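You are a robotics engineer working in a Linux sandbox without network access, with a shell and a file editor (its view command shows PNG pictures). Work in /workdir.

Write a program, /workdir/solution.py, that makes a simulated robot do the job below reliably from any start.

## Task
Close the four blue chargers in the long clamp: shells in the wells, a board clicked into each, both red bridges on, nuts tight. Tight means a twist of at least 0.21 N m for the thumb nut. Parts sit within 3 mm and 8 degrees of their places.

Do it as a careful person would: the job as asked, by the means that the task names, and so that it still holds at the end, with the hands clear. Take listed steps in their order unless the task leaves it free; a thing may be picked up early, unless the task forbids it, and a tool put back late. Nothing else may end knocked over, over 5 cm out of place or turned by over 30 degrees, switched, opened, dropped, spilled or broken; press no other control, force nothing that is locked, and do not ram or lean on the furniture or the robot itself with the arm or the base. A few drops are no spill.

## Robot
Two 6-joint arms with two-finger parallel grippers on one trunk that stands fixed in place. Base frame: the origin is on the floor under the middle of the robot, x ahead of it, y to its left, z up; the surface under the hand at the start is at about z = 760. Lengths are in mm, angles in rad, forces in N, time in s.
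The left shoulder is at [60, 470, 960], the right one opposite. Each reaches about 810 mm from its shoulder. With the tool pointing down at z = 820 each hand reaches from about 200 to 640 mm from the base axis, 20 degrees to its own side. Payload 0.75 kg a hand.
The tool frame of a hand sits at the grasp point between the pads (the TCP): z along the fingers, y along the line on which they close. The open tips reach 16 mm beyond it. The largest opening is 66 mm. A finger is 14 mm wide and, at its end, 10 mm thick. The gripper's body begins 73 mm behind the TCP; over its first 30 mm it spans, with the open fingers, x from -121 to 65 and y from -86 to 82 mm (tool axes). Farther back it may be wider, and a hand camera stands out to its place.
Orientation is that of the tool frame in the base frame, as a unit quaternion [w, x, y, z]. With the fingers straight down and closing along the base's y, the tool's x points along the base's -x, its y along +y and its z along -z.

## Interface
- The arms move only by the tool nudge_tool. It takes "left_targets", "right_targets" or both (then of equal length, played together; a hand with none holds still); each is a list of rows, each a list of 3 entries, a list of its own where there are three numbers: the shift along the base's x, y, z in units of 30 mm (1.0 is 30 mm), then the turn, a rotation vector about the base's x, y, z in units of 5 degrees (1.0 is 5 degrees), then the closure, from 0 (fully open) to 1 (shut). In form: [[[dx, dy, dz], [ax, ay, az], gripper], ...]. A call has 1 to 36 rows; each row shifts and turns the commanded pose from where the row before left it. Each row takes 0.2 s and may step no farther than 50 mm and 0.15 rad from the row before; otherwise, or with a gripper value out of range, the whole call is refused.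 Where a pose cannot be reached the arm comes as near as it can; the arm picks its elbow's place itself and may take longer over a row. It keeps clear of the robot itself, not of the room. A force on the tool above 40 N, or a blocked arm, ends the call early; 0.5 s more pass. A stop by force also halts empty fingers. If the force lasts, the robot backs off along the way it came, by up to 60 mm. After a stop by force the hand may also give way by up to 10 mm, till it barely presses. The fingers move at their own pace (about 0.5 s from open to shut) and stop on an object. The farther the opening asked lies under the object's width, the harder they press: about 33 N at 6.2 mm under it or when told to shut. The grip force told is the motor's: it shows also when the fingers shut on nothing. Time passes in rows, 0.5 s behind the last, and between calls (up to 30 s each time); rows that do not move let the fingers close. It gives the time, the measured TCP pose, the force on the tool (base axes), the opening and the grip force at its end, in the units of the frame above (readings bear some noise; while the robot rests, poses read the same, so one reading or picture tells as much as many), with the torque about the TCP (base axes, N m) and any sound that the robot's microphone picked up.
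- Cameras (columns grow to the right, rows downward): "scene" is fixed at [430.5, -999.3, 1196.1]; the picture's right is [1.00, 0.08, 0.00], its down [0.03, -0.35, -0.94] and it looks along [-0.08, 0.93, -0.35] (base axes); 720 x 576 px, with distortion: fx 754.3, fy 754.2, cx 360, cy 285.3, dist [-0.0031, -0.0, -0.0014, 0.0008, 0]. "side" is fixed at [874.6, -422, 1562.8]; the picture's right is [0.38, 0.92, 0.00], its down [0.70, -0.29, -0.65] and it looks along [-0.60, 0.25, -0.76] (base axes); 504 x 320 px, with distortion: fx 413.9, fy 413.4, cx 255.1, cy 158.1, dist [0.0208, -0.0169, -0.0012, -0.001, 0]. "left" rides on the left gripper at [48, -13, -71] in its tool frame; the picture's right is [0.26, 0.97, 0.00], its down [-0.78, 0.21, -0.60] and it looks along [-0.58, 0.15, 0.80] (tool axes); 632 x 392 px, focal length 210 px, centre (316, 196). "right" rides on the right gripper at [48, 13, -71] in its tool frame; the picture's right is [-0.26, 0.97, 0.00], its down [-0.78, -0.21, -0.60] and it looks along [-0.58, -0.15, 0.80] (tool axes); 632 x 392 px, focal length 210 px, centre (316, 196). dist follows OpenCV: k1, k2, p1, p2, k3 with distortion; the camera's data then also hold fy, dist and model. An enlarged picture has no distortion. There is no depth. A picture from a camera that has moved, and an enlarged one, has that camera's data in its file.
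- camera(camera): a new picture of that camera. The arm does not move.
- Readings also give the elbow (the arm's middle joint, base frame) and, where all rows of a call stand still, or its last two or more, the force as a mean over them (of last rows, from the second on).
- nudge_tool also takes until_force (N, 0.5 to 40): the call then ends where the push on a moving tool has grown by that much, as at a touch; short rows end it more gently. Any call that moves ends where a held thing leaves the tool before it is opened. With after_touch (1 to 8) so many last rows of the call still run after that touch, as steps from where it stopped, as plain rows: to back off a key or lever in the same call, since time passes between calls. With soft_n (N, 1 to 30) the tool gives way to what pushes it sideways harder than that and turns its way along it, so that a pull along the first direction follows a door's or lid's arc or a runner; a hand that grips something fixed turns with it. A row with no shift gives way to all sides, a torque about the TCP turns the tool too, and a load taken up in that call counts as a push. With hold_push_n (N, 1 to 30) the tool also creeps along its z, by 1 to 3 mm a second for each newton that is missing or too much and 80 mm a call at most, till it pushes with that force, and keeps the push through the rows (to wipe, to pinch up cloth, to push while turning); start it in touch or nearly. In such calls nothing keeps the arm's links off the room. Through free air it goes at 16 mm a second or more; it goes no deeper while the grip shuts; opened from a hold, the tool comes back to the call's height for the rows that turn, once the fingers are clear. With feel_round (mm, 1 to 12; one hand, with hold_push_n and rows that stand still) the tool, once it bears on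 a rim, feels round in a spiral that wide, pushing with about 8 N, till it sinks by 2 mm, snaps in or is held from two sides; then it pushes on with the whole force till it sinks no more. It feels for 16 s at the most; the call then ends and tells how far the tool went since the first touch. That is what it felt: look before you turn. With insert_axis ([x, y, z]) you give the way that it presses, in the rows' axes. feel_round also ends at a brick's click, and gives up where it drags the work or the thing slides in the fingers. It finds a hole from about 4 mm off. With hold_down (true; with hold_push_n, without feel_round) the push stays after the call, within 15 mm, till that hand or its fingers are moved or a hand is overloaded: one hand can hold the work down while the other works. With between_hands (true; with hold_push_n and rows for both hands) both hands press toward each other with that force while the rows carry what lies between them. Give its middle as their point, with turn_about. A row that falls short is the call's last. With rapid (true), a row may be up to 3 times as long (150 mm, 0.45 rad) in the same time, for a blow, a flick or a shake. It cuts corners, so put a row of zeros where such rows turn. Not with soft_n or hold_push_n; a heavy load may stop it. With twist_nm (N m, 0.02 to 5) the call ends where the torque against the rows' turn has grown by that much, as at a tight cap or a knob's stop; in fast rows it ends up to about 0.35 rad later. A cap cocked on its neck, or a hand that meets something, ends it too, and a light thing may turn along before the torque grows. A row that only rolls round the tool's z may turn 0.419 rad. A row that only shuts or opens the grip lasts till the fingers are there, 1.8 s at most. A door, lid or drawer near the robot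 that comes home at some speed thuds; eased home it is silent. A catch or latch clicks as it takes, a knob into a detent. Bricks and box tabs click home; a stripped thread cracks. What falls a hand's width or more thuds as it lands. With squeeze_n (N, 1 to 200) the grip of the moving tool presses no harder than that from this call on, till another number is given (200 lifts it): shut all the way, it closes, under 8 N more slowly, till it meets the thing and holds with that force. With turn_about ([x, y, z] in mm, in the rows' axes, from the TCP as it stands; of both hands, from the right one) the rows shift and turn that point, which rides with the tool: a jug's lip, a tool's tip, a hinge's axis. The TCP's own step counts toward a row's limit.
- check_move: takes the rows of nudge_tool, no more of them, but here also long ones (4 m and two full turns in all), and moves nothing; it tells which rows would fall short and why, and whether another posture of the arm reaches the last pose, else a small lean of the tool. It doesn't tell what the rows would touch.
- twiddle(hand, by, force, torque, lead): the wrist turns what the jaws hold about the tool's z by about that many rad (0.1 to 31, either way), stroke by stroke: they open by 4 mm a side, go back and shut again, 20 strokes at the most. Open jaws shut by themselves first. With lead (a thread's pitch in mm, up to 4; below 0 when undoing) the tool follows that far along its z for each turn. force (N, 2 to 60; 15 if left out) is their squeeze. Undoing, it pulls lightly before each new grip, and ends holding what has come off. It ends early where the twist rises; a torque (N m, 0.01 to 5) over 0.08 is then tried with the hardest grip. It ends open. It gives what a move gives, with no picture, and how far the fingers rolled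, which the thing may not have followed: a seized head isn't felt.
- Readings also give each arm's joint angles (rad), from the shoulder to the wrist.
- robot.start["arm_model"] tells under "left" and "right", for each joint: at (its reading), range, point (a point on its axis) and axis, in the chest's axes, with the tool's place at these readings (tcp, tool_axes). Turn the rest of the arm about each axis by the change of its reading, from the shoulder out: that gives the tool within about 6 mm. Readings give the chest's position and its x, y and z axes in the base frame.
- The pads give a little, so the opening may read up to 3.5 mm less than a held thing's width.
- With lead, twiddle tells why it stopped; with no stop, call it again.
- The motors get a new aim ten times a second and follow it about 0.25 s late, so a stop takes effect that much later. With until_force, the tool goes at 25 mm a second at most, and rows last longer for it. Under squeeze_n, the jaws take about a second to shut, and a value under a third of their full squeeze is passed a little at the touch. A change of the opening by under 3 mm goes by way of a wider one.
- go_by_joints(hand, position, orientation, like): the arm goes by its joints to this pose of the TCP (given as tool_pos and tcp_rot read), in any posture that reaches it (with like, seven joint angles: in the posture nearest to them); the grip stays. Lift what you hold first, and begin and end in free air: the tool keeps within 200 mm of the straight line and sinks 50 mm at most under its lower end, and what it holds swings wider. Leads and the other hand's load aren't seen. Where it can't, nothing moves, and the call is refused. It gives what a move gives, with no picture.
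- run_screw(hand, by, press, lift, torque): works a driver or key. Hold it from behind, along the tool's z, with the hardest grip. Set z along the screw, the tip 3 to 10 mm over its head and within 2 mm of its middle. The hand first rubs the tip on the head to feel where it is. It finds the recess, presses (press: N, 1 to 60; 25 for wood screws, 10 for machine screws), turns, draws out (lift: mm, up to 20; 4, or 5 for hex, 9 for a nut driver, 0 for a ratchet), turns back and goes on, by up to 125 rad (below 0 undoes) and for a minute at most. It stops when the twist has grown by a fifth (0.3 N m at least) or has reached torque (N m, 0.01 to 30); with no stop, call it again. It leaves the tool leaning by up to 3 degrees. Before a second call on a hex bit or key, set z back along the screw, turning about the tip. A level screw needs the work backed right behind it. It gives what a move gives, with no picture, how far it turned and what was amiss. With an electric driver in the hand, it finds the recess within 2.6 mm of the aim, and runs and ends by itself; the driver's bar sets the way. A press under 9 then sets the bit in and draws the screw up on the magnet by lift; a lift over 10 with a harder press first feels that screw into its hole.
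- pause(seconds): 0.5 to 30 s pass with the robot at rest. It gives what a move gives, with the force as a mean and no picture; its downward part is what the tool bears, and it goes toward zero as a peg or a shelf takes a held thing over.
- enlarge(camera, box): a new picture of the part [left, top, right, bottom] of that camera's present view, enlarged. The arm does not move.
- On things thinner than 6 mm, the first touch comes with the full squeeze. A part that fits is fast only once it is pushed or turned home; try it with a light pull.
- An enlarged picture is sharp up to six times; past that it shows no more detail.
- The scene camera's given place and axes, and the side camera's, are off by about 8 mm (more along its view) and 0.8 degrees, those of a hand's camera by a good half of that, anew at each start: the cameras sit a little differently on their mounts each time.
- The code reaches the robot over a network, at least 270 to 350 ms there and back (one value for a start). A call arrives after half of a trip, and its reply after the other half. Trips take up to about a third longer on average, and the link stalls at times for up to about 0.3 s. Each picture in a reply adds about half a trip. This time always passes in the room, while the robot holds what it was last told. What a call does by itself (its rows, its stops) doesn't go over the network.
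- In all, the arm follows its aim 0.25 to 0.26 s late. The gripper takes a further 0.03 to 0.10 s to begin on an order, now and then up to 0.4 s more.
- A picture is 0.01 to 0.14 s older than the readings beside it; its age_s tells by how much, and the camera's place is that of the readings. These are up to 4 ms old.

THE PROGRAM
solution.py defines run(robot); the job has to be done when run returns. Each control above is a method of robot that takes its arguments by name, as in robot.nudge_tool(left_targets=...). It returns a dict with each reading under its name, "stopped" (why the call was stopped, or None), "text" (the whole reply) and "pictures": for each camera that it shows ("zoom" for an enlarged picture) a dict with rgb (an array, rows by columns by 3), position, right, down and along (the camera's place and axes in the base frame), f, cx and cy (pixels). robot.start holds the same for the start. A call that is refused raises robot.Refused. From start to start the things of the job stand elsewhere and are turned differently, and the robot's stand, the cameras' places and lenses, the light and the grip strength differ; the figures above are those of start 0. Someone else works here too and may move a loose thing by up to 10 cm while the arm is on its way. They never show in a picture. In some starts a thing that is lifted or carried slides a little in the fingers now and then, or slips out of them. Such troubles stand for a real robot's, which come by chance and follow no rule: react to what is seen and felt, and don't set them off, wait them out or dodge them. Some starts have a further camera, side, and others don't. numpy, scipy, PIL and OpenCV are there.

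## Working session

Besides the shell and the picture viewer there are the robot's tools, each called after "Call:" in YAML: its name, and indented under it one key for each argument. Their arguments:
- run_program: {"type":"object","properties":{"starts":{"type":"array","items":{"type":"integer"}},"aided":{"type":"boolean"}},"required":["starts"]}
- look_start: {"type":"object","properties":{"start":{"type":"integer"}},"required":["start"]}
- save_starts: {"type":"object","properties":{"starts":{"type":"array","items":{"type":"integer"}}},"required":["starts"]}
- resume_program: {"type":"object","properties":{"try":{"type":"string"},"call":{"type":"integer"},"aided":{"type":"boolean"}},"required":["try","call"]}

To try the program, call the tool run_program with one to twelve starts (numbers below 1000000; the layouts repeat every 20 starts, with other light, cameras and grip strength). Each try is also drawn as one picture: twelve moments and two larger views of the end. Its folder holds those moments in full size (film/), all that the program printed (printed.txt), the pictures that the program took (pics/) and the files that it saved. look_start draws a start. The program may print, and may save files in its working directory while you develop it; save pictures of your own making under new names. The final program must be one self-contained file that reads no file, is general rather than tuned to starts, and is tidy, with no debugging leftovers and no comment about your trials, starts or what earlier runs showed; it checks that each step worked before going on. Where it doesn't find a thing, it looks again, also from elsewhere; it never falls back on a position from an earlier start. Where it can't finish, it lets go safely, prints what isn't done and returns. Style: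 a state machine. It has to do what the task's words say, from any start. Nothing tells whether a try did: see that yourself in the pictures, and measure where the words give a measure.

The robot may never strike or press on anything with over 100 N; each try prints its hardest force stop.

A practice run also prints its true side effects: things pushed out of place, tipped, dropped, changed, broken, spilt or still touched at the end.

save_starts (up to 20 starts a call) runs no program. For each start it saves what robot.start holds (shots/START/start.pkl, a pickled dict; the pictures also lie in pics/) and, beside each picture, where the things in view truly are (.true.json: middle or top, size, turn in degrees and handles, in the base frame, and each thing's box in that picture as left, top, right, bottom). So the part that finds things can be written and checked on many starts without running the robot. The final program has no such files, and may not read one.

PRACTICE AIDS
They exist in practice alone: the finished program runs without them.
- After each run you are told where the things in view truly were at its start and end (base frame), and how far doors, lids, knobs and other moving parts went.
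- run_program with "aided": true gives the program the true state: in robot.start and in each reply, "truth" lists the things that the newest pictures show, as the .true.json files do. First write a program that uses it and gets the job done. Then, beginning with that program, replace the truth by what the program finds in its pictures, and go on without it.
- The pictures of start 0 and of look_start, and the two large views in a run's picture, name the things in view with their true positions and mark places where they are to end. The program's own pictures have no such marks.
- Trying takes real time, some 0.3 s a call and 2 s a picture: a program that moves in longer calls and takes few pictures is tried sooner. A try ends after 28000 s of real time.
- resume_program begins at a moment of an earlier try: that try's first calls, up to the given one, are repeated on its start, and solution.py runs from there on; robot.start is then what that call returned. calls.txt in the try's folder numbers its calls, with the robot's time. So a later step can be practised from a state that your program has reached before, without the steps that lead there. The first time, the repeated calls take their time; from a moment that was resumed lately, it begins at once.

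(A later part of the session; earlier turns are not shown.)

Call:
run_program:
  starts: [20,21,22,23,24,25,26,27,28,29]

```text
start 20: the program ran to its end; ended at 23 s after 16 calls; force stops 0; side effects: none; picture: runs/006_start20/film.png
truly, at the start (base frame, mm): blue shell middle [457.0, 19.0, 793.0], turned -87.0 degrees; blue shell middle [460.0, -41.0, 793.0], turned -87.0 degrees; blue shell middle [463.0, -101.0, 793.0], turned -87.0 degrees; blue shell middle [466.0, -161.0, 793.0], turned -87.0 degrees; red bridge middle [536.0, -129.0, 767.0], turned -73.0 degrees; red bridge middle [313.0, 6.0, 767.0], turned 101.0 degrees; tested board middle [403.0, 16.0, 791.0], turned -87.0 degrees; tested board middle [406.0, -43.0, 791.0], turned -87.0 degrees; tested board middle [409.0, -103.0, 791.0], turned -87.0 degrees; tested board middle [412.0, -163.0, 791.0], turned -87.0 degrees; thumb nut middle [383.0, -379.0, 768.0], turned -62.0 degrees; thumb nut middle [390.0, -282.0, 768.0], turned 133.0 degrees; grey kit tray middle [434.0, -72.0, 774.0], turned -87.0 degrees; usb test plug middle [553.0, -75.0, 764.0], turned -90.0 degrees; fitted charger board middle [616.0, -164.0, 770.0], turned -105.0 degrees; charger middle [628.0, -167.0, 770.0], turned -105.0 degrees
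truly, at the end (base frame, mm): blue shell middle [457.0, 19.0, 793.0], turned -87.0 degrees; blue shell middle [460.0, -41.0, 793.0], turned -87.0 degrees; blue shell middle [463.0, -101.0, 793.0], turned -87.0 degrees; blue shell middle [466.0, -161.0, 793.0], turned -87.0 degrees; red bridge middle [536.0, -129.0, 767.0], turned -73.0 degrees; red bridge middle [313.0, 6.0, 767.0], turned 101.0 degrees; tested board middle [403.0, 16.0, 791.0], turned -87.0 degrees; tested board middle [406.0, -43.0, 791.0], turned -87.0 degrees; tested board middle [409.0, -103.0, 791.0], turned -87.0 degrees; tested board middle [412.0, -163.0, 791.0], turned -87.0 degrees; thumb nut middle [383.0, -379.0, 768.0], turned -62.0 degrees; thumb nut middle [390.0, -282.0, 768.0], turned 133.0 degrees; screw tub middle [540.0, 400.0, 888.0], turned -90.0 degrees; grey kit tray middle [434.0, -72.0, 774.0], turned -87.0 degrees; test button middle [594.0, 22.0, 787.0], slid to -0.0 (shut 0.0, open 3.0); fitted charger board middle [641.0, -266.0, 770.0], turned -50.0 degrees
truly, parts that move: tester power button slides from 0 (shut) to 3 (open) mm: -0 at the start, -0 to -0 on the way, -0 at the end; test button slides from 0 (shut) to 3 (open) mm: -0 at the start, -0 to -0 on the way, -0 at the end
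real time 25 calls 16 pics 12

start 21: the program ran to its end; ended at 25 s after 16 calls; force stops 0; side effects: none; picture: runs/006_start21/film.png
truly, at the start (base frame, mm): blue shell middle [383.0, 200.0, 793.0], turned -98.0 degrees; blue shell middle [375.0, 141.0, 793.0], turned -98.0 degrees; blue shell middle [366.0, 81.0, 793.0], turned -98.0 degrees; blue shell middle [357.0, 22.0, 793.0], turned -98.0 degrees; red bridge middle [243.0, 211.0, 767.0], turned 94.0 degrees; red bridge middle [325.0, -285.0, 767.0], turned -99.0 degrees; tested board middle [330.0, 208.0, 791.0], turned -98.0 degrees; tested board middle [321.0, 149.0, 791.0], turned -98.0 degrees; tested board middle [313.0, 89.0, 791.0], turned -98.0 degrees; tested board middle [304.0, 30.0, 791.0], turned -98.0 degrees; thumb nut middle [235.0, -54.0, 768.0], turned -98.0 degrees; thumb nut middle [260.0, -115.0, 768.0], turned 85.0 degrees; grey kit tray middle [344.0, 115.0, 774.0], turned -98.0 degrees; usb test plug middle [503.0, 75.0, 764.0], turned -90.0 degrees; fitted charger board middle [567.0, -14.0, 770.0], turned -105.0 degrees; tester power button middle [544.0, 125.0, 787.0], slid to -0.0 (shut 0.0, open 3.0)
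truly, at the end (base frame, mm): blue shell middle [383.0, 200.0, 793.0], turned -98.0 degrees; blue shell middle [375.0, 141.0, 793.0], turned -98.0 degrees; blue shell middle [366.0, 81.0, 793.0], turned -98.0 degrees; blue shell middle [357.0, 22.0, 793.0], turned -98.0 degrees; red bridge middle [243.0, 211.0, 767.0], turned 94.0 degrees; red bridge middle [325.0, -285.0, 767.0], turned -99.0 degrees; tested board middle [330.0, 208.0, 791.0], turned -98.0 degrees; tested board middle [321.0, 149.0, 791.0], turned -98.0 degrees; tested board middle [313.0, 89.0, 791.0], turned -98.0 degrees; tested board middle [304.0, 30.0, 791.0], turned -98.0 degrees; thumb nut middle [235.0, -54.0, 768.0], turned -98.0 degrees; thumb nut middle [260.0, -115.0, 768.0], turned 85.0 degrees; grey kit tray middle [344.0, 115.0, 774.0], turned -98.0 degrees; test button middle [544.0, 172.0, 787.0], slid to -0.0 (shut 0.0, open 3.0); tester power button middle [544.0, 125.0, 787.0], slid to -0.0 (shut 0.0, open 3.0); usb test plug middle [503.0, 75.0, 764.0], turned -90.0 degrees
truly, parts that move: tester power button slides from 0 (shut) to 3 (open) mm: -0 at the start, -0 to -0 on the way, -0 at the end; test button slides from 0 (shut) to 3 (open) mm: -0 at the start, -0 to -0 on the way, -0 at the end
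real time 25 calls 16 pics 12

start 22: the program ran to its end; ended at 23 s after 16 calls; force stops 0; side effects: none; picture: runs/006_start22/film.png
truly, at the start (base frame, mm): blue shell middle [487.0, 192.0, 793.0], turned -96.0 degrees; blue shell middle [480.0, 133.0, 793.0], turned -96.0 degrees; blue shell middle [474.0, 73.0, 793.0], turned -96.0 degrees; blue shell middle [468.0, 13.0, 793.0], turned -96.0 degrees; red bridge middle [324.0, 134.0, 767.0], turned -115.0 degrees; red bridge middle [337.0, -71.0, 767.0], turned 100.0 degrees; tested board middle [433.0, 198.0, 791.0], turned -96.0 degrees; tested board middle [427.0, 138.0, 791.0], turned -96.0 degrees; tested board middle [420.0, 79.0, 791.0], turned -96.0 degrees; tested board middle [414.0, 19.0, 791.0], turned -96.0 degrees; thumb nut middle [377.0, -201.0, 768.0], turned -53.0 degrees; thumb nut middle [511.0, -71.0, 768.0], turned 13.0 degrees; grey kit tray middle [450.0, 106.0, 774.0], turned -96.0 degrees; usb test plug middle [553.0, 75.0, 764.0], turned -90.0 degrees; fitted charger board middle [617.0, -14.0, 770.0], turned -105.0 degrees; charger middle [628.0, -17.0, 770.0], turned -105.0 degrees
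truly, at the end (base frame, mm): blue shell middle [487.0, 192.0, 793.0], turned -96.0 degrees; blue shell middle [480.0, 133.0, 793.0], turned -96.0 degrees; blue shell middle [474.0, 73.0, 793.0], turned -96.0 degrees; blue shell middle [468.0, 13.0, 793.0], turned -96.0 degrees; red bridge middle [324.0, 134.0, 767.0], turned -115.0 degrees; red bridge middle [337.0, -71.0, 767.0], turned 100.0 degrees; tested board middle [433.0, 198.0, 791.0], turned -96.0 degrees; tested board middle [427.0, 138.0, 791.0], turned -96.0 degrees; tested board middle [420.0, 79.0, 791.0], turned -96.0 degrees; tested board middle [414.0, 19.0, 791.0], turned -96.0 degrees; thumb nut middle [377.0, -201.0, 768.0], turned -53.0 degrees; thumb nut middle [511.0, -71.0, 768.0], turned 13.0 degrees; grey kit tray middle [450.0, 106.0, 774.0], turned -96.0 degrees; test button middle [594.0, 172.0, 787.0], slid to -0.0 (shut 0.0, open 3.0); tester power button middle [594.0, 125.0, 787.0], slid to -0.0 (shut 0.0, open 3.0); usb test plug middle [553.0, 75.0, 764.0], turned -90.0 degrees
truly, parts that move: test button slides from 0 (shut) to 3 (open) mm: -0 at the start, -0 to -0 on the way, -0 at the end; tester power button slides from 0 (shut) to 3 (open) mm: -0 at the start, -0 to -0 on the way, -0 at the end
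real time 32 calls 16 pics 12

start 23: the program ran to its end; ended at 24 s after 16 calls; force stops 0; side effects: none; picture: runs/006_start23/film.png
truly, at the start (base frame, mm): blue shell middle [404.0, 7.0, 793.0], turned -103.0 degrees; blue shell middle [391.0, -51.0, 793.0], turned -103.0 degrees; blue shell middle [378.0, -110.0, 793.0], turned -103.0 degrees; blue shell middle [365.0, -168.0, 793.0], turned -103.0 degrees; red bridge middle [354.0, 136.0, 767.0], turned -32.0 degrees; red bridge middle [351.0, -371.0, 767.0], turned 82.0 degrees; tested board middle [352.0, 19.0, 791.0], turned -102.0 degrees; tested board middle [339.0, -39.0, 791.0], turned -102.0 degrees; tested board middle [326.0, -98.0, 791.0], turned -102.0 degrees; tested board middle [312.0, -157.0, 791.0], turned -102.0 degrees; thumb nut middle [480.0, -133.0, 768.0], turned 25.0 degrees; thumb nut middle [467.0, -233.0, 768.0], turned 178.0 degrees; grey kit tray middle [358.0, -75.0, 774.0], turned -103.0 degrees; test button middle [544.0, 22.0, 787.0], slid to -0.0 (shut 0.0, open 3.0); tester power button middle [544.0, -25.0, 787.0], slid to -0.0 (shut 0.0, open 3.0); usb test plug middle [503.0, -75.0, 764.0], turned -90.0 degrees
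truly, at the end (base frame, mm): blue shell middle [404.0, 7.0, 793.0], turned -103.0 degrees; blue shell middle [391.0, -51.0, 793.0], turned -103.0 degrees; blue shell middle [378.0, -110.0, 793.0], turned -103.0 degrees; blue shell middle [365.0, -168.0, 793.0], turned -103.0 degrees; red bridge middle [354.0, 136.0, 767.0], turned -32.0 degrees; red bridge middle [351.0, -371.0, 767.0], turned 82.0 degrees; tested board middle [352.0, 19.0, 791.0], turned -102.0 degrees; tested board middle [339.0, -39.0, 791.0], turned -102.0 degrees; tested board middle [326.0, -98.0, 791.0], turned -102.0 degrees; tested board middle [312.0, -157.0, 791.0], turned -102.0 degrees; thumb nut middle [480.0, -133.0, 768.0], turned 25.0 degrees; thumb nut middle [467.0, -233.0, 768.0], turned 178.0 degrees; screw tub middle [490.0, 400.0, 888.0], turned -90.0 degrees; grey kit tray middle [358.0, -75.0, 774.0], turned -103.0 degrees; test button middle [544.0, 22.0, 787.0], slid to -0.0 (shut 0.0, open 3.0); fitted charger board middle [591.0, -266.0, 770.0], turned -50.0 degrees
truly, parts that move: test button slides from 0 (shut) to 3 (open) mm: -0 at the start, -0 to -0 on the way, -0 at the end; tester power button slides from 0 (shut) to 3 (open) mm: -0 at the start, -0 to -0 on the way, -0 at the end
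real time 23 calls 16 pics 12

start 24: the program ran to its end; ended at 23 s after 16 calls; force stops 0; side effects: none; picture: runs/006_start24/film.png
truly, at the start (base frame, mm): blue shell middle [472.0, 130.0, 793.0], turned -90.0 degrees; blue shell middle [472.0, 70.0, 793.0], turned -90.0 degrees; blue shell middle [472.0, 10.0, 793.0], turned -90.0 degrees; blue shell middle [472.0, -50.0, 793.0], turned -90.0 degrees; red bridge middle [317.0, 66.0, 767.0], turned -81.0 degrees; red bridge middle [349.0, -181.0, 767.0], turned -98.0 degrees; tested board middle [418.0, 130.0, 791.0], turned -90.0 degrees; tested board middle [418.0, 70.0, 791.0], turned -90.0 degrees; tested board middle [418.0, 10.0, 791.0], turned -90.0 degrees; tested board middle [418.0, -50.0, 791.0], turned -90.0 degrees; thumb nut middle [563.0, -124.0, 768.0], turned -166.0 degrees; thumb nut middle [375.0, -412.0, 768.0], turned 173.0 degrees; grey kit tray middle [445.0, 40.0, 774.0], turned -90.0 degrees; usb test plug middle [553.0, 25.0, 764.0], turned -90.0 degrees; test button middle [594.0, 122.0, 787.0], slid to -0.0 (shut 0.0, open 3.0); tester power button middle [594.0, 75.0, 787.0], slid to -0.0 (shut 0.0, open 3.0)
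truly, at the end (base frame, mm): blue shell middle [472.0, 130.0, 793.0], turned -90.0 degrees; blue shell middle [472.0, 70.0, 793.0], turned -90.0 degrees; blue shell middle [472.0, 10.0, 793.0], turned -90.0 degrees; blue shell middle [472.0, -50.0, 793.0], turned -90.0 degrees; red bridge middle [317.0, 66.0, 767.0], turned -81.0 degrees; red bridge middle [349.0, -181.0, 767.0], turned -98.0 degrees; tested board middle [418.0, 130.0, 791.0], turned -90.0 degrees; tested board middle [418.0, 70.0, 791.0], turned -90.0 degrees; tested board middle [418.0, 10.0, 791.0], turned -90.0 degrees; tested board middle [418.0, -50.0, 791.0], turned -90.0 degrees; thumb nut middle [563.0, -124.0, 768.0], turned -166.0 degrees; thumb nut middle [375.0, -412.0, 768.0], turned 173.0 degrees; grey kit tray middle [445.0, 40.0, 774.0], turned -90.0 degrees; test button middle [594.0, 122.0, 787.0], slid to -0.0 (shut 0.0, open 3.0); tester power button middle [594.0, 75.0, 787.0], slid to -0.0 (shut 0.0, open 3.0); usb test plug middle [553.0, 25.0, 764.0], turned -90.0 degrees
truly, parts that move: test button slides from 0 (shut) to 3 (open) mm: -0 at the start, -0 to -0 on the way, -0 at the end; tester power button slides from 0 (shut) to 3 (open) mm: -0 at the start, -0 to -0 on the way, -0 at the end
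real time 24 calls 16 pics 12

start 25: the program ran to its end; ended at 24 s after 16 calls; force stops 0; side effects: none; picture: runs/006_start25/film.png
truly, at the start (base frame, mm): blue shell middle [434.0, 226.0, 793.0], turned -87.0 degrees; blue shell middle [436.0, 166.0, 793.0], turned -87.0 degrees; blue shell middle [439.0, 106.0, 793.0], turned -87.0 degrees; blue shell middle [442.0, 46.0, 793.0], turned -87.0 degrees; red bridge middle [287.0, 109.0, 767.0], turned -130.0 degrees; red bridge middle [284.0, -188.0, 767.0], turned -166.0 degrees; tested board middle [380.0, 223.0, 791.0], turned -87.0 degrees; tested board middle [383.0, 163.0, 791.0], turned -87.0 degrees; tested board middle [385.0, 103.0, 791.0], turned -87.0 degrees; tested board middle [388.0, 43.0, 791.0], turned -87.0 degrees; thumb nut middle [316.0, -101.0, 768.0], turned -7.0 degrees; thumb nut middle [257.0, -260.0, 768.0], turned -99.0 degrees; fitted charger board middle [591.0, -116.0, 770.0], turned -50.0 degrees; fitted charger board middle [567.0, -14.0, 770.0], turned -105.0 degrees; charger middle [600.0, -108.0, 770.0], turned -50.0 degrees; charger middle [578.0, -17.0, 770.0], turned -105.0 degrees
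truly, at the end (base frame, mm): blue shell middle [434.0, 226.0, 793.0], turned -87.0 degrees; blue shell middle [436.0, 166.0, 793.0], turned -87.0 degrees; blue shell middle [439.0, 106.0, 793.0], turned -87.0 degrees; blue shell middle [442.0, 46.0, 793.0], turned -87.0 degrees; red bridge middle [287.0, 109.0, 767.0], turned -130.0 degrees; red bridge middle [284.0, -188.0, 767.0], turned -166.0 degrees; tested board middle [380.0, 223.0, 791.0], turned -87.0 degrees; tested board middle [383.0, 163.0, 791.0], turned -87.0 degrees; tested board middle [385.0, 103.0, 791.0], turned -87.0 degrees; tested board middle [388.0, 43.0, 791.0], turned -87.0 degrees; thumb nut middle [316.0, -101.0, 768.0], turned -7.0 degrees; thumb nut middle [257.0, -260.0, 768.0], turned -99.0 degrees; grey kit tray middle [411.0, 134.0, 774.0], turned -87.0 degrees; test button middle [544.0, 172.0, 787.0], slid to -0.0 (shut 0.0, open 3.0); tester power button middle [544.0, 125.0, 787.0], slid to -0.0 (shut 0.0, open 3.0); usb test plug middle [503.0, 75.0, 764.0], turned -90.0 degrees
truly, parts that move: test button slides from 0 (shut) to 3 (open) mm: -0 at the start, -0 to -0 on the way, -0 at the end; tester power button slides from 0 (shut) to 3 (open) mm: -0 at the start, -0 to -0 on the way, -0 at the end
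real time 24 calls 16 pics 12

start 26: the program ran to its end; ended at 23 s after 16 calls; force stops 0; side effects: none; picture: runs/006_start26/film.png
truly, at the start (base frame, mm): blue shell middle [532.0, 70.0, 793.0], turned -95.0 degrees; blue shell middle [527.0, 11.0, 793.0], turned -95.0 degrees; blue shell middle [522.0, -49.0, 793.0], turned -95.0 degrees; blue shell middle [517.0, -109.0, 793.0], turned -95.0 degrees; red bridge middle [391.0, 133.0, 767.0], turned 86.0 degrees; red bridge middle [372.0, -27.0, 767.0], turned -87.0 degrees; tested board middle [478.0, 75.0, 791.0], turned -95.0 degrees; tested board middle [473.0, 15.0, 791.0], turned -95.0 degrees; tested board middle [468.0, -45.0, 791.0], turned -95.0 degrees; tested board middle [463.0, -105.0, 791.0], turned -95.0 degrees; thumb nut middle [432.0, -288.0, 768.0], turned -21.0 degrees; thumb nut middle [371.0, -297.0, 768.0], turned -163.0 degrees; grey kit tray middle [497.0, -17.0, 774.0], turned -95.0 degrees; test button middle [644.0, 72.0, 787.0], slid to -0.0 (shut 0.0, open 3.0); tester power button middle [644.0, 25.0, 787.0], slid to -0.0 (shut 0.0, open 3.0); usb test plug middle [603.0, -25.0, 764.0], turned -90.0 degrees
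truly, at the end (base frame, mm): blue shell middle [532.0, 70.0, 793.0], turned -95.0 degrees; blue shell middle [527.0, 11.0, 793.0], turned -95.0 degrees; blue shell middle [522.0, -49.0, 793.0], turned -95.0 degrees; blue shell middle [517.0, -109.0, 793.0], turned -95.0 degrees; red bridge middle [391.0, 133.0, 767.0], turned 86.0 degrees; red bridge middle [372.0, -27.0, 767.0], turned -87.0 degrees; tested board middle [478.0, 75.0, 791.0], turned -95.0 degrees; tested board middle [473.0, 15.0, 791.0], turned -95.0 degrees; tested board middle [468.0, -45.0, 791.0], turned -95.0 degrees; tested board middle [463.0, -105.0, 791.0], turned -95.0 degrees; thumb nut middle [432.0, -288.0, 768.0], turned -21.0 degrees; thumb nut middle [371.0, -297.0, 768.0], turned -163.0 degrees; grey kit tray middle [497.0, -17.0, 774.0], turned -95.0 degrees; screw tub middle [590.0, 450.0, 888.0], turned -90.0 degrees; test button middle [644.0, 72.0, 787.0], slid to -0.0 (shut 0.0, open 3.0); tester power button middle [644.0, 25.0, 787.0], slid to -0.0 (shut 0.0, open 3.0)
truly, parts that move: test button slides from 0 (shut) to 3 (open) mm: -0 at the start, -0 to -0 on the way, -0 at the end; tester power button slides from 0 (shut) to 3 (open) mm: -0 at the start, -0 to -0 on the way, -0 at the end
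real time 31 calls 16 pics 12

start 27: the program ran to its end; ended at 24 s after 16 calls; force stops 0; side effects: none; picture: runs/006_start27/film.png
truly, at the start (base frame, mm): blue shell middle [472.0, 230.0, 793.0], turned -90.0 degrees; blue shell middle [472.0, 170.0, 793.0], turned -90.0 degrees; blue shell middle [472.0, 110.0, 793.0], turned -90.0 degrees; blue shell middle [472.0, 50.0, 793.0], turned -90.0 degrees; red bridge middle [355.0, 53.0, 767.0], turned -97.0 degrees; red bridge middle [351.0, -132.0, 767.0], turned -83.0 degrees; tested board middle [418.0, 230.0, 791.0], turned -90.0 degrees; tested board middle [418.0, 170.0, 791.0], turned -90.0 degrees; tested board middle [418.0, 110.0, 791.0], turned -90.0 degrees; tested board middle [418.0, 50.0, 791.0], turned -90.0 degrees; thumb nut middle [534.0, -51.0, 768.0], turned 81.0 degrees; thumb nut middle [390.0, -235.0, 768.0], turned -94.0 degrees; grey kit tray middle [445.0, 140.0, 774.0], turned -90.0 degrees; test button middle [594.0, 222.0, 787.0], slid to -0.0 (shut 0.0, open 3.0); tester power button middle [594.0, 175.0, 787.0], slid to -0.0 (shut 0.0, open 3.0); usb test plug middle [553.0, 125.0, 764.0], turned -90.0 degrees
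truly, at the end (base frame, mm): blue shell middle [472.0, 230.0, 793.0], turned -90.0 degrees; blue shell middle [472.0, 170.0, 793.0], turned -90.0 degrees; blue shell middle [472.0, 110.0, 793.0], turned -90.0 degrees; blue shell middle [472.0, 50.0, 793.0], turned -90.0 degrees; red bridge middle [355.0, 53.0, 767.0], turned -97.0 degrees; red bridge middle [351.0, -132.0, 767.0], turned -83.0 degrees; tested board middle [418.0, 230.0, 791.0], turned -90.0 degrees; tested board middle [418.0, 170.0, 791.0], turned -90.0 degrees; tested board middle [418.0, 110.0, 791.0], turned -90.0 degrees; tested board middle [418.0, 50.0, 791.0], turned -90.0 degrees; thumb nut middle [534.0, -51.0, 768.0], turned 81.0 degrees; thumb nut middle [390.0, -235.0, 768.0], turned -94.0 degrees; grey kit tray middle [445.0, 140.0, 774.0], turned -90.0 degrees; usb test plug middle [553.0, 125.0, 764.0], turned -90.0 degrees; tester power button middle [594.0, 175.0, 787.0], slid to -0.0 (shut 0.0, open 3.0); test button middle [594.0, 222.0, 787.0], slid to -0.0 (shut 0.0, open 3.0)
truly, parts that move: test button slides from 0 (shut) to 3 (open) mm: -0 at the start, -0 to -0 on the way, -0 at the end; tester power button slides from 0 (shut) to 3 (open) mm: -0 at the start, -0 to -0 on the way, -0 at the end
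real time 29 calls 16 pics 12

start 28: the program ran to its end; ended at 23 s after 16 calls; force stops 0; side effects: none; picture: runs/006_start28/film.png
truly, at the start (base frame, mm): blue shell middle [364.0, 72.0, 793.0], turned -102.0 degrees; blue shell middle [352.0, 13.0, 793.0], turned -102.0 degrees; blue shell middle [340.0, -46.0, 793.0], turned -102.0 degrees; blue shell middle [328.0, -105.0, 793.0], turned -102.0 degrees; red bridge middle [365.0, 189.0, 767.0], turned -24.0 degrees; red bridge middle [501.0, -126.0, 767.0], turned 83.0 degrees; tested board middle [312.0, 82.0, 791.0], turned -101.0 degrees; tested board middle [300.0, 24.0, 791.0], turned -102.0 degrees; tested board middle [287.0, -35.0, 791.0], turned -102.0 degrees; tested board middle [275.0, -94.0, 791.0], turned -102.0 degrees; thumb nut middle [293.0, -226.0, 768.0], turned 105.0 degrees; thumb nut middle [322.0, -390.0, 768.0], turned 15.0 degrees; grey kit tray middle [320.0, -11.0, 774.0], turned -102.0 degrees; fitted charger board middle [591.0, -166.0, 770.0], turned -50.0 degrees; charger middle [600.0, -158.0, 770.0], turned -50.0 degrees; fitted charger board middle [567.0, -64.0, 770.0], turned -105.0 degrees
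truly, at the end (base frame, mm): blue shell middle [364.0, 72.0, 793.0], turned -102.0 degrees; blue shell middle [352.0, 13.0, 793.0], turned -102.0 degrees; blue shell middle [340.0, -46.0, 793.0], turned -102.0 degrees; blue shell middle [328.0, -105.0, 793.0], turned -102.0 degrees; red bridge middle [365.0, 189.0, 767.0], turned -24.0 degrees; red bridge middle [501.0, -126.0, 767.0], turned 83.0 degrees; tested board middle [312.0, 82.0, 791.0], turned -101.0 degrees; tested board middle [300.0, 24.0, 791.0], turned -102.0 degrees; tested board middle [287.0, -35.0, 791.0], turned -102.0 degrees; tested board middle [275.0, -94.0, 791.0], turned -102.0 degrees; thumb nut middle [293.0, -226.0, 768.0], turned 105.0 degrees; thumb nut middle [322.0, -390.0, 768.0], turned 15.0 degrees; grey kit tray middle [320.0, -11.0, 774.0], turned -102.0 degrees; test button middle [544.0, 122.0, 787.0], slid to -0.0 (shut 0.0, open 3.0); tester power button middle [544.0, 75.0, 787.0], slid to -0.0 (shut 0.0, open 3.0); usb test plug middle [503.0, 25.0, 764.0], turned -90.0 degrees
truly, parts that move: test button slides from 0 (shut) to 3 (open) mm: -0 at the start, -0 to -0 on the way, -0 at the end; tester power button slides from 0 (shut) to 3 (open) mm: -0 at the start, -0 to -0 on the way, -0 at the end
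real time 31 calls 16 pics 12

start 29: the program ran to its end; ended at 24 s after 16 calls; force stops 0; side effects: none; picture: runs/006_start29/film.png
truly, at the start (base frame, mm): blue shell middle [477.0, 245.0, 793.0], turned -90.0 degrees; blue shell middle [477.0, 185.0, 793.0], turned -90.0 degrees; blue shell middle [477.0, 125.0, 793.0], turned -90.0 degrees; blue shell middle [478.0, 65.0, 793.0], turned -90.0 degrees; red bridge middle [445.0, 350.0, 767.0], turned -29.0 degrees; red bridge middle [337.0, 266.0, 767.0], turned -124.0 degrees; tested board middle [423.0, 245.0, 791.0], turned -89.0 degrees; tested board middle [423.0, 185.0, 791.0], turned -89.0 degrees; tested board middle [424.0, 125.0, 791.0], turned -89.0 degrees; tested board middle [424.0, 65.0, 791.0], turned -89.0 degrees; thumb nut middle [297.0, -64.0, 768.0], turned -81.0 degrees; thumb nut middle [377.0, -208.0, 768.0], turned -40.0 degrees; grey kit tray middle [450.0, 155.0, 774.0], turned -90.0 degrees; fitted charger board middle [641.0, -66.0, 770.0], turned -50.0 degrees; fitted charger board middle [617.0, 36.0, 770.0], turned -105.0 degrees; charger middle [650.0, -58.0, 770.0], turned -50.0 degrees
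truly, at the end (base frame, mm): blue shell middle [477.0, 245.0, 793.0], turned -90.0 degrees; blue shell middle [477.0, 185.0, 793.0], turned -90.0 degrees; blue shell middle [477.0, 125.0, 793.0], turned -90.0 degrees; blue shell middle [478.0, 65.0, 793.0], turned -90.0 degrees; red bridge middle [445.0, 350.0, 767.0], turned -29.0 degrees; red bridge middle [337.0, 266.0, 767.0], turned -124.0 degrees; tested board middle [423.0, 245.0, 791.0], turned -89.0 degrees; tested board middle [423.0, 185.0, 791.0], turned -89.0 degrees; tested board middle [424.0, 125.0, 791.0], turned -89.0 degrees; tested board middle [424.0, 65.0, 791.0], turned -89.0 degrees; thumb nut middle [297.0, -64.0, 768.0], turned -81.0 degrees; thumb nut middle [377.0, -208.0, 768.0], turned -40.0 degrees; grey kit tray middle [450.0, 155.0, 774.0], turned -90.0 degrees; usb test plug middle [553.0, 125.0, 764.0], turned -90.0 degrees; test button middle [594.0, 222.0, 787.0], slid to -0.0 (shut 0.0, open 3.0); tester power button middle [594.0, 175.0, 787.0], slid to -0.0 (shut 0.0, open 3.0)
truly, parts that move: test button slides from 0 (shut) to 3 (open) mm: -0 at the start, -0 to -0 on the way, -0 at the end; tester power button slides from 0 (shut) to 3 (open) mm: -0 at the start, -0 to -0 on the way, -0 at the end
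real time 26 calls 16 pics 12
```

```bash
cd /workdir; ls runs; tail -n2 runs/006*/printed.txt
```

```text
002_start0
003_start12
004_start12
004_start3
005_start12
006_start20
006_start21
006_start22
006_start23
006_start24
006_start25
006_start26
006_start27
006_start28
006_start29
==> runs/006_start20/printed.txt <==
real time 25 calls 16 pics 12

==> runs/006_start21/printed.txt <==
real time 25 calls 16 pics 12

==> runs/006_start22/printed.txt <==
real time 32 calls 16 pics 12

==> runs/006_start23/printed.txt <==
real time 23 calls 16 pics 12

==> runs/006_start24/printed.txt <==
real time 24 calls 16 pics 12

==> runs/006_start25/printed.txt <==
real time 24 calls 16 pics 12

==> runs/006_start26/printed.txt <==
real time 31 calls 16 pics 12

==> runs/006_start27/printed.txt <==
real time 29 calls 16 pics 12

==> runs/006_start28/printed.txt <==
real time 31 calls 16 pics 12

==> runs/006_start29/printed.txt <==
real time 26 calls 16 pics 12
```

```bash
cd /workdir && ls -la . src dev runs && cat src/10_geometry.py src/20_arm.py
```

```text
.:
total 48
drwxr-xr-x  9 agent agent  4096 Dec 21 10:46 .
drwxr-xr-x 22 root  root   4096 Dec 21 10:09 ..
drwxr-xr-x  2 agent agent  4096 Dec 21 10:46 dev
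drwxr-xr-x  2 agent agent  4096 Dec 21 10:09 pics
drwxr-xr-x 17 agent agent  4096 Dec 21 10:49 runs
drwxr-xr-x 22 agent agent  4096 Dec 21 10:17 shots
-rw-r--r--  1 agent agent 10109 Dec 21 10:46 solution.py
drwxr-xr-x  2 agent agent  4096 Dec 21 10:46 src
drwxr-xr-x  3 agent agent  4096 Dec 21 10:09 start0
drwxr-xr-x  2 agent agent  4096 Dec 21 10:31 tmp

dev:
total 68
drwxr-xr-x 2 agent agent 4096 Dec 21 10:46 .
drwxr-xr-x 9 agent agent 4096 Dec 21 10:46 ..
-rw-r--r-- 1 agent agent 1391 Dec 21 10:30 b1.py
-rw-r--r-- 1 agent agent 1131 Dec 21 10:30 b2.py
-rw-r--r-- 1 agent agent 1174 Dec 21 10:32 b3.py
-rw-r--r-- 1 agent agent 2972 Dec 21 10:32 b4.py
-rw-r--r-- 1 agent agent 5342 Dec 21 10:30 ba.py
-rw-r--r-- 1 agent agent 1337 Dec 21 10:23 e1.py
-rw-r--r-- 1 agent agent 1048 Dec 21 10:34 e2.py
-rw-r--r-- 1 agent agent 1664 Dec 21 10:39 e3.py
-rw-r--r-- 1 agent agent  494 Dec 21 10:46 e4.py
-rw-r--r-- 1 agent agent 1138 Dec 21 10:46 harness.py
-rw-r--r-- 1 agent agent  961 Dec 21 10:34 kin.py
-rw-r--r-- 1 agent agent  908 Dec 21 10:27 mont.py
-rw-r--r-- 1 agent agent 2837 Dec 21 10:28 tools.py
-rw-r--r-- 1 agent agent 2986 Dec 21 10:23 xlib.py

runs:
total 68
drwxr-xr-x 17 agent agent 4096 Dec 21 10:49 .
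drwxr-xr-x  9 agent agent 4096 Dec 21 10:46 ..
drwxr-xr-x  4 agent agent 4096 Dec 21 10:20 002_start0
drwxr-xr-x  4 agent agent 4096 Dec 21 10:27 003_start12
drwxr-xr-x  4 agent agent 4096 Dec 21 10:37 004_start12
drwxr-xr-x  4 agent agent 4096 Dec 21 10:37 004_start3
drwxr-xr-x  4 agent agent 4096 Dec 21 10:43 005_start12
drwxr-xr-x  4 agent agent 4096 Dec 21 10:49 006_start20
drwxr-xr-x  4 agent agent 4096 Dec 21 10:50 006_start21
drwxr-xr-x  4 agent agent 4096 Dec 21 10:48 006_start22
drwxr-xr-x  4 agent agent 4096 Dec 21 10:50 006_start23
drwxr-xr-x  4 agent agent 4096 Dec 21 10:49 006_start24
drwxr-xr-x  4 agent agent 4096 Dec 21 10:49 006_start25
drwxr-xr-x  4 agent agent 4096 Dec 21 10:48 006_start26
drwxr-xr-x  4 agent agent 4096 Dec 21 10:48 006_start27
drwxr-xr-x  4 agent agent 4096 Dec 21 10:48 006_start28
drwxr-xr-x  4 agent agent 4096 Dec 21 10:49 006_start29

src:
total 20
drwxr-xr-x 2 agent agent 4096 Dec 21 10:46 .
drwxr-xr-x 9 agent agent 4096 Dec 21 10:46 ..
-rw-r--r-- 1 agent agent 1865 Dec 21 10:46 10_geometry.py
-rw-r--r-- 1 agent agent 6612 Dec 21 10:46 20_arm.py
from collections import namedtuple

import cv2
import numpy as np
from scipy.spatial.transform import Rotation

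# ------------------------------------------------------------------ geometry
# Lengths are in mm and turns in degrees; a pose is a 4 x 4 matrix.

norm = np.linalg.norm


def turn(x=0.0, y=0.0, z=0.0):
    """The pose that turns by a rotation vector."""
    pose = np.eye(4)
    pose[:3, :3] = Rotation.from_rotvec([x, y, z], degrees=True).as_matrix()
    return pose


def shift(x=0.0, y=0.0, z=0.0):
    pose = np.eye(4)
    pose[:3, 3] = x, y, z
    return pose


def frame(place, axes):
    pose = shift(*place)
    left, _, right = np.linalg.svd(axes)
    pose[:3, :3] = left @ right
    return pose


def invert(pose):
    return np.linalg.inv(pose)


def carry(pose, points):
    return np.asarray(points, float) @ pose[:3, :3].T + pose[:3, 3]


def rotation_of(pose):
    return Rotation.from_matrix(pose[:3, :3]).as_rotvec(degrees=True)


def as_vector(pose):
    return np.r_[pose[:3, 3], rotation_of(pose)]


def as_pose(vector):
    return shift(*vector[:3]) @ turn(*vector[3:])


def gap(start, goal):
    """Shift and turn, in base axes, that lead from one pose to another."""
    return np.r_[goal[:3, 3] - start[:3, 3], rotation_of(goal @ invert(start))]


def advance(pose, step):
    return frame(pose[:3, 3] + step[:3], (turn(*step[3:]) @ pose)[:3, :3])


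def heading(pose):
    return np.degrees(np.arctan2(pose[1, 0] - pose[0, 1], pose[0, 0] + pose[1, 1]))


def lean_of(pose):
    return np.degrees(np.arccos(np.clip(pose[2, 2], -1, 1)))


def wrap(angle, period=360.0):
    return (angle + period / 2) % period - period / 2


def lattice(*axes):
    return np.stack(np.meshgrid(*axes, indexing="ij"), -1).reshape(-1, len(axes))


def span(half, step):
    count = int(half / step)
    return np.arange(-count, count + 1) * step


# ------------------------------------------------------------------ the arms

DOWN = turn(y=180)          # fingers down, closing along y
FULL_OPENING = 66.0
TIP_X, TIP_Z = 3.3, 16.0    # middle of the fingertips in the tool frame
DEAD_BAND = np.array([0.002, 0.014, 0.006, 0.002, 0.003, 0.002])    # rad, each joint's friction
STILL = [0.0, 0.0, 0.0]


class Trouble(Exception):
    """A step did not work; the message says what was seen or felt."""


class Arm:
    """Kinematics of one arm, and moves that close the loop on its readings."""

    def __init__(self, link, name):
        self.link, self.name = link, name
        self.side = 1 if name == "right" else -1
        model = link.robot.start["arm_model"][name]
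        shoulder, elbow, wrist = (np.array(model["point"][i]) for i in (1, 3, 5))
        self.shoulder = shoulder + link.robot.start["chest position"]
        self.upper, self.fore = norm(elbow - shoulder), norm(wrist - elbow)
        self.hand = norm(model["tcp"] - wrist)
        self.crook = np.arctan2(60, 300)
        self.limits = np.delete(model["range"], 2, axis=0)
        self.closure = 0.0
        self.slack = np.zeros(6)        # how much of each joint's dead band is taken up

    def read(self, what):
        return self.link.latest[f"{self.name}_{what}"]

    @property
    def pose(self):
        w, x, y, z = self.read("tcp_rot")
        return frame(self.read("tool_pos"), Rotation.from_quat([x, y, z, w]).as_matrix())

    @property
    def opening(self):
        return self.read("width")

    @property
    def force(self):
        return np.array(self.link.latest.get(f"{self.name}_mean force", self.read("contact_force")))

    def wrist(self, pose):
        return pose[:3, 3] - pose[:3, 2] * self.hand

    def stretch(self, pose):
        """What is left of the arm's length at this pose."""
        return self.upper + self.fore - norm(self.wrist(pose) - self.shoulder)

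    def pose_at(self, joints):
        q = np.degrees(joints * [self.side, 1, 1, self.side, 1, self.side])
        crook = np.degrees(self.crook)
        return (shift(*self.shoulder) @ turn(z=q[0]) @ turn(y=q[1] + crook) @ shift(z=self.upper)
                @ turn(y=q[2] - crook) @ shift(z=self.fore) @ turn(z=q[3]) @ turn(y=q[4])
                @ turn(z=q[5]) @ shift(z=self.hand))

    def joints_at(self, pose):
        out = self.wrist(pose) - self.shoulder
        cosine = (out @ out - self.upper ** 2 - self.fore ** 2) / (2 * self.upper * self.fore)
        bend = np.arccos(np.clip(cosine, -1, 1))
        rise = (np.arctan2(norm(out[:2]), out[2])
                - np.arctan2(self.fore * np.sin(bend), self.upper + self.fore * np.cos(bend)))
        yaw = np.arctan2(out[1], out[0])
        hand = (turn(z=np.degrees(yaw)) @ turn(y=np.degrees(rise + bend))).T @ pose
        return np.array([self.side * yaw, rise - self.crook, bend + self.crook,
                         self.side * np.arctan2(hand[1, 2], hand[0, 2]), np.arccos(hand[2, 2]),
                         self.side * np.arctan2(hand[2, 1], -hand[2, 0])])

    def reaches(self, pose, spare=8.0):
        if self.stretch(pose) < spare:
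            return False
        joints = self.joints_at(pose)
        return bool(np.all(joints > self.limits[:, 0] + 0.1) and np.all(joints < self.limits[:, 1] - 0.1))

    def play(self, path, rest=0, **options):
        """Shifts the commanded pose as the path runs from the present pose on."""
        rows, last = [], self.pose
        before = self.joints_at(last)
        for pose in path:
            step = gap(last, pose)
            parts = int(max(norm(step[:3]) / 48, norm(step[3:]) / 8.2)) + 1
            rows += [[(step[:3] / parts / 30).tolist(), (step[3:] / parts / 5).tolist(), self.closure]] * parts
            last = pose
        rows += [[STILL, STILL, self.closure]] * rest
        for first in range(0, len(rows), 36):
            reply = self.link.call("nudge_tool", **{f"{self.name}_targets": rows[first:first + 36]}, **options)
            if reply["stopped"]:
                self.slack[:] = 0
                return reply
        self.slack = np.clip(self.slack + self.joints_at(last) - self.joints_at(self.pose), -DEAD_BAND, DEAD_BAND)
        return reply

    def slide(self, goal, pace=8.0, rest=0, **options):
        """A short straight move; each joint's command leads by its dead band."""
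        start = self.pose
        step = gap(start, goal)
        count = int(max(norm(step[:3]) / pace, norm(step[3:]) / 4)) + 1
        way = np.clip((self.joints_at(goal) - self.joints_at(start)) / 0.006, -1, 1)
        lead = np.abs(way) * (np.sign(way) * DEAD_BAND - self.slack)
        extra = gap(self.pose_at(self.joints_at(start)), self.pose_at(self.joints_at(start) + lead))
        return self.play([advance(start, step * (i + 1) / count + extra) for i in range(count)], rest, **options)

    def attitude(self, pose):
        """Wrist place, lean and spin of a pose, with the spin counted as the last joint can follow."""
        upright = pose @ DOWN
        axis = np.cross([0, 0, 1], upright[:3, 2])
        lean = axis / max(norm(axis), 1e-9) * lean_of(upright)
        out = self.wrist(pose) - self.shoulder
        bearing = np.degrees(np.arctan2(out[1], out[0]))
        return np.r_[self.wrist(pose), lean, bearing + wrap(heading(turn(*-lean) @ upright) - bearing)]

    def sweep(self, *goals, pace=35.0):
        """A long move through free air, by way of the given poses."""
        path, last = [], self.attitude(self.pose)
        for goal in goals:
            change = self.attitude(goal) - last
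            count = int(1.3 * max(norm(change[:3]) / pace, norm(change[3:]) / 7.5)) + 1
            for t in np.arange(1, count + 1) / count:
                at = last + change * (t + t * t * (3 - 2 * t)) / 2
                path.append(shift(*at[:3]) @ turn(*at[3:6]) @ turn(z=at[6]) @ DOWN @ shift(z=self.hand))
            last = last + change
        reply = self.play(path, rest=1)
        if reply["stopped"]:
            raise Trouble(f"the {self.name} arm was stopped on its way: {reply['stopped']}")

    def set_opening(self, opening, **options):
        self.closure = float(np.clip(1 - opening / FULL_OPENING, 0, 1))
        return self.play([], rest=3, **options)


class Link:
    """The robot's calls, and its newest readings."""

    def __init__(self, robot):
        self.robot, self.latest = robot, robot.start

    def call(self, control, **arguments):
        reply = getattr(self.robot, control)(**arguments)
        if "right_tool_pos" in reply:
            self.latest = reply
        return reply
```

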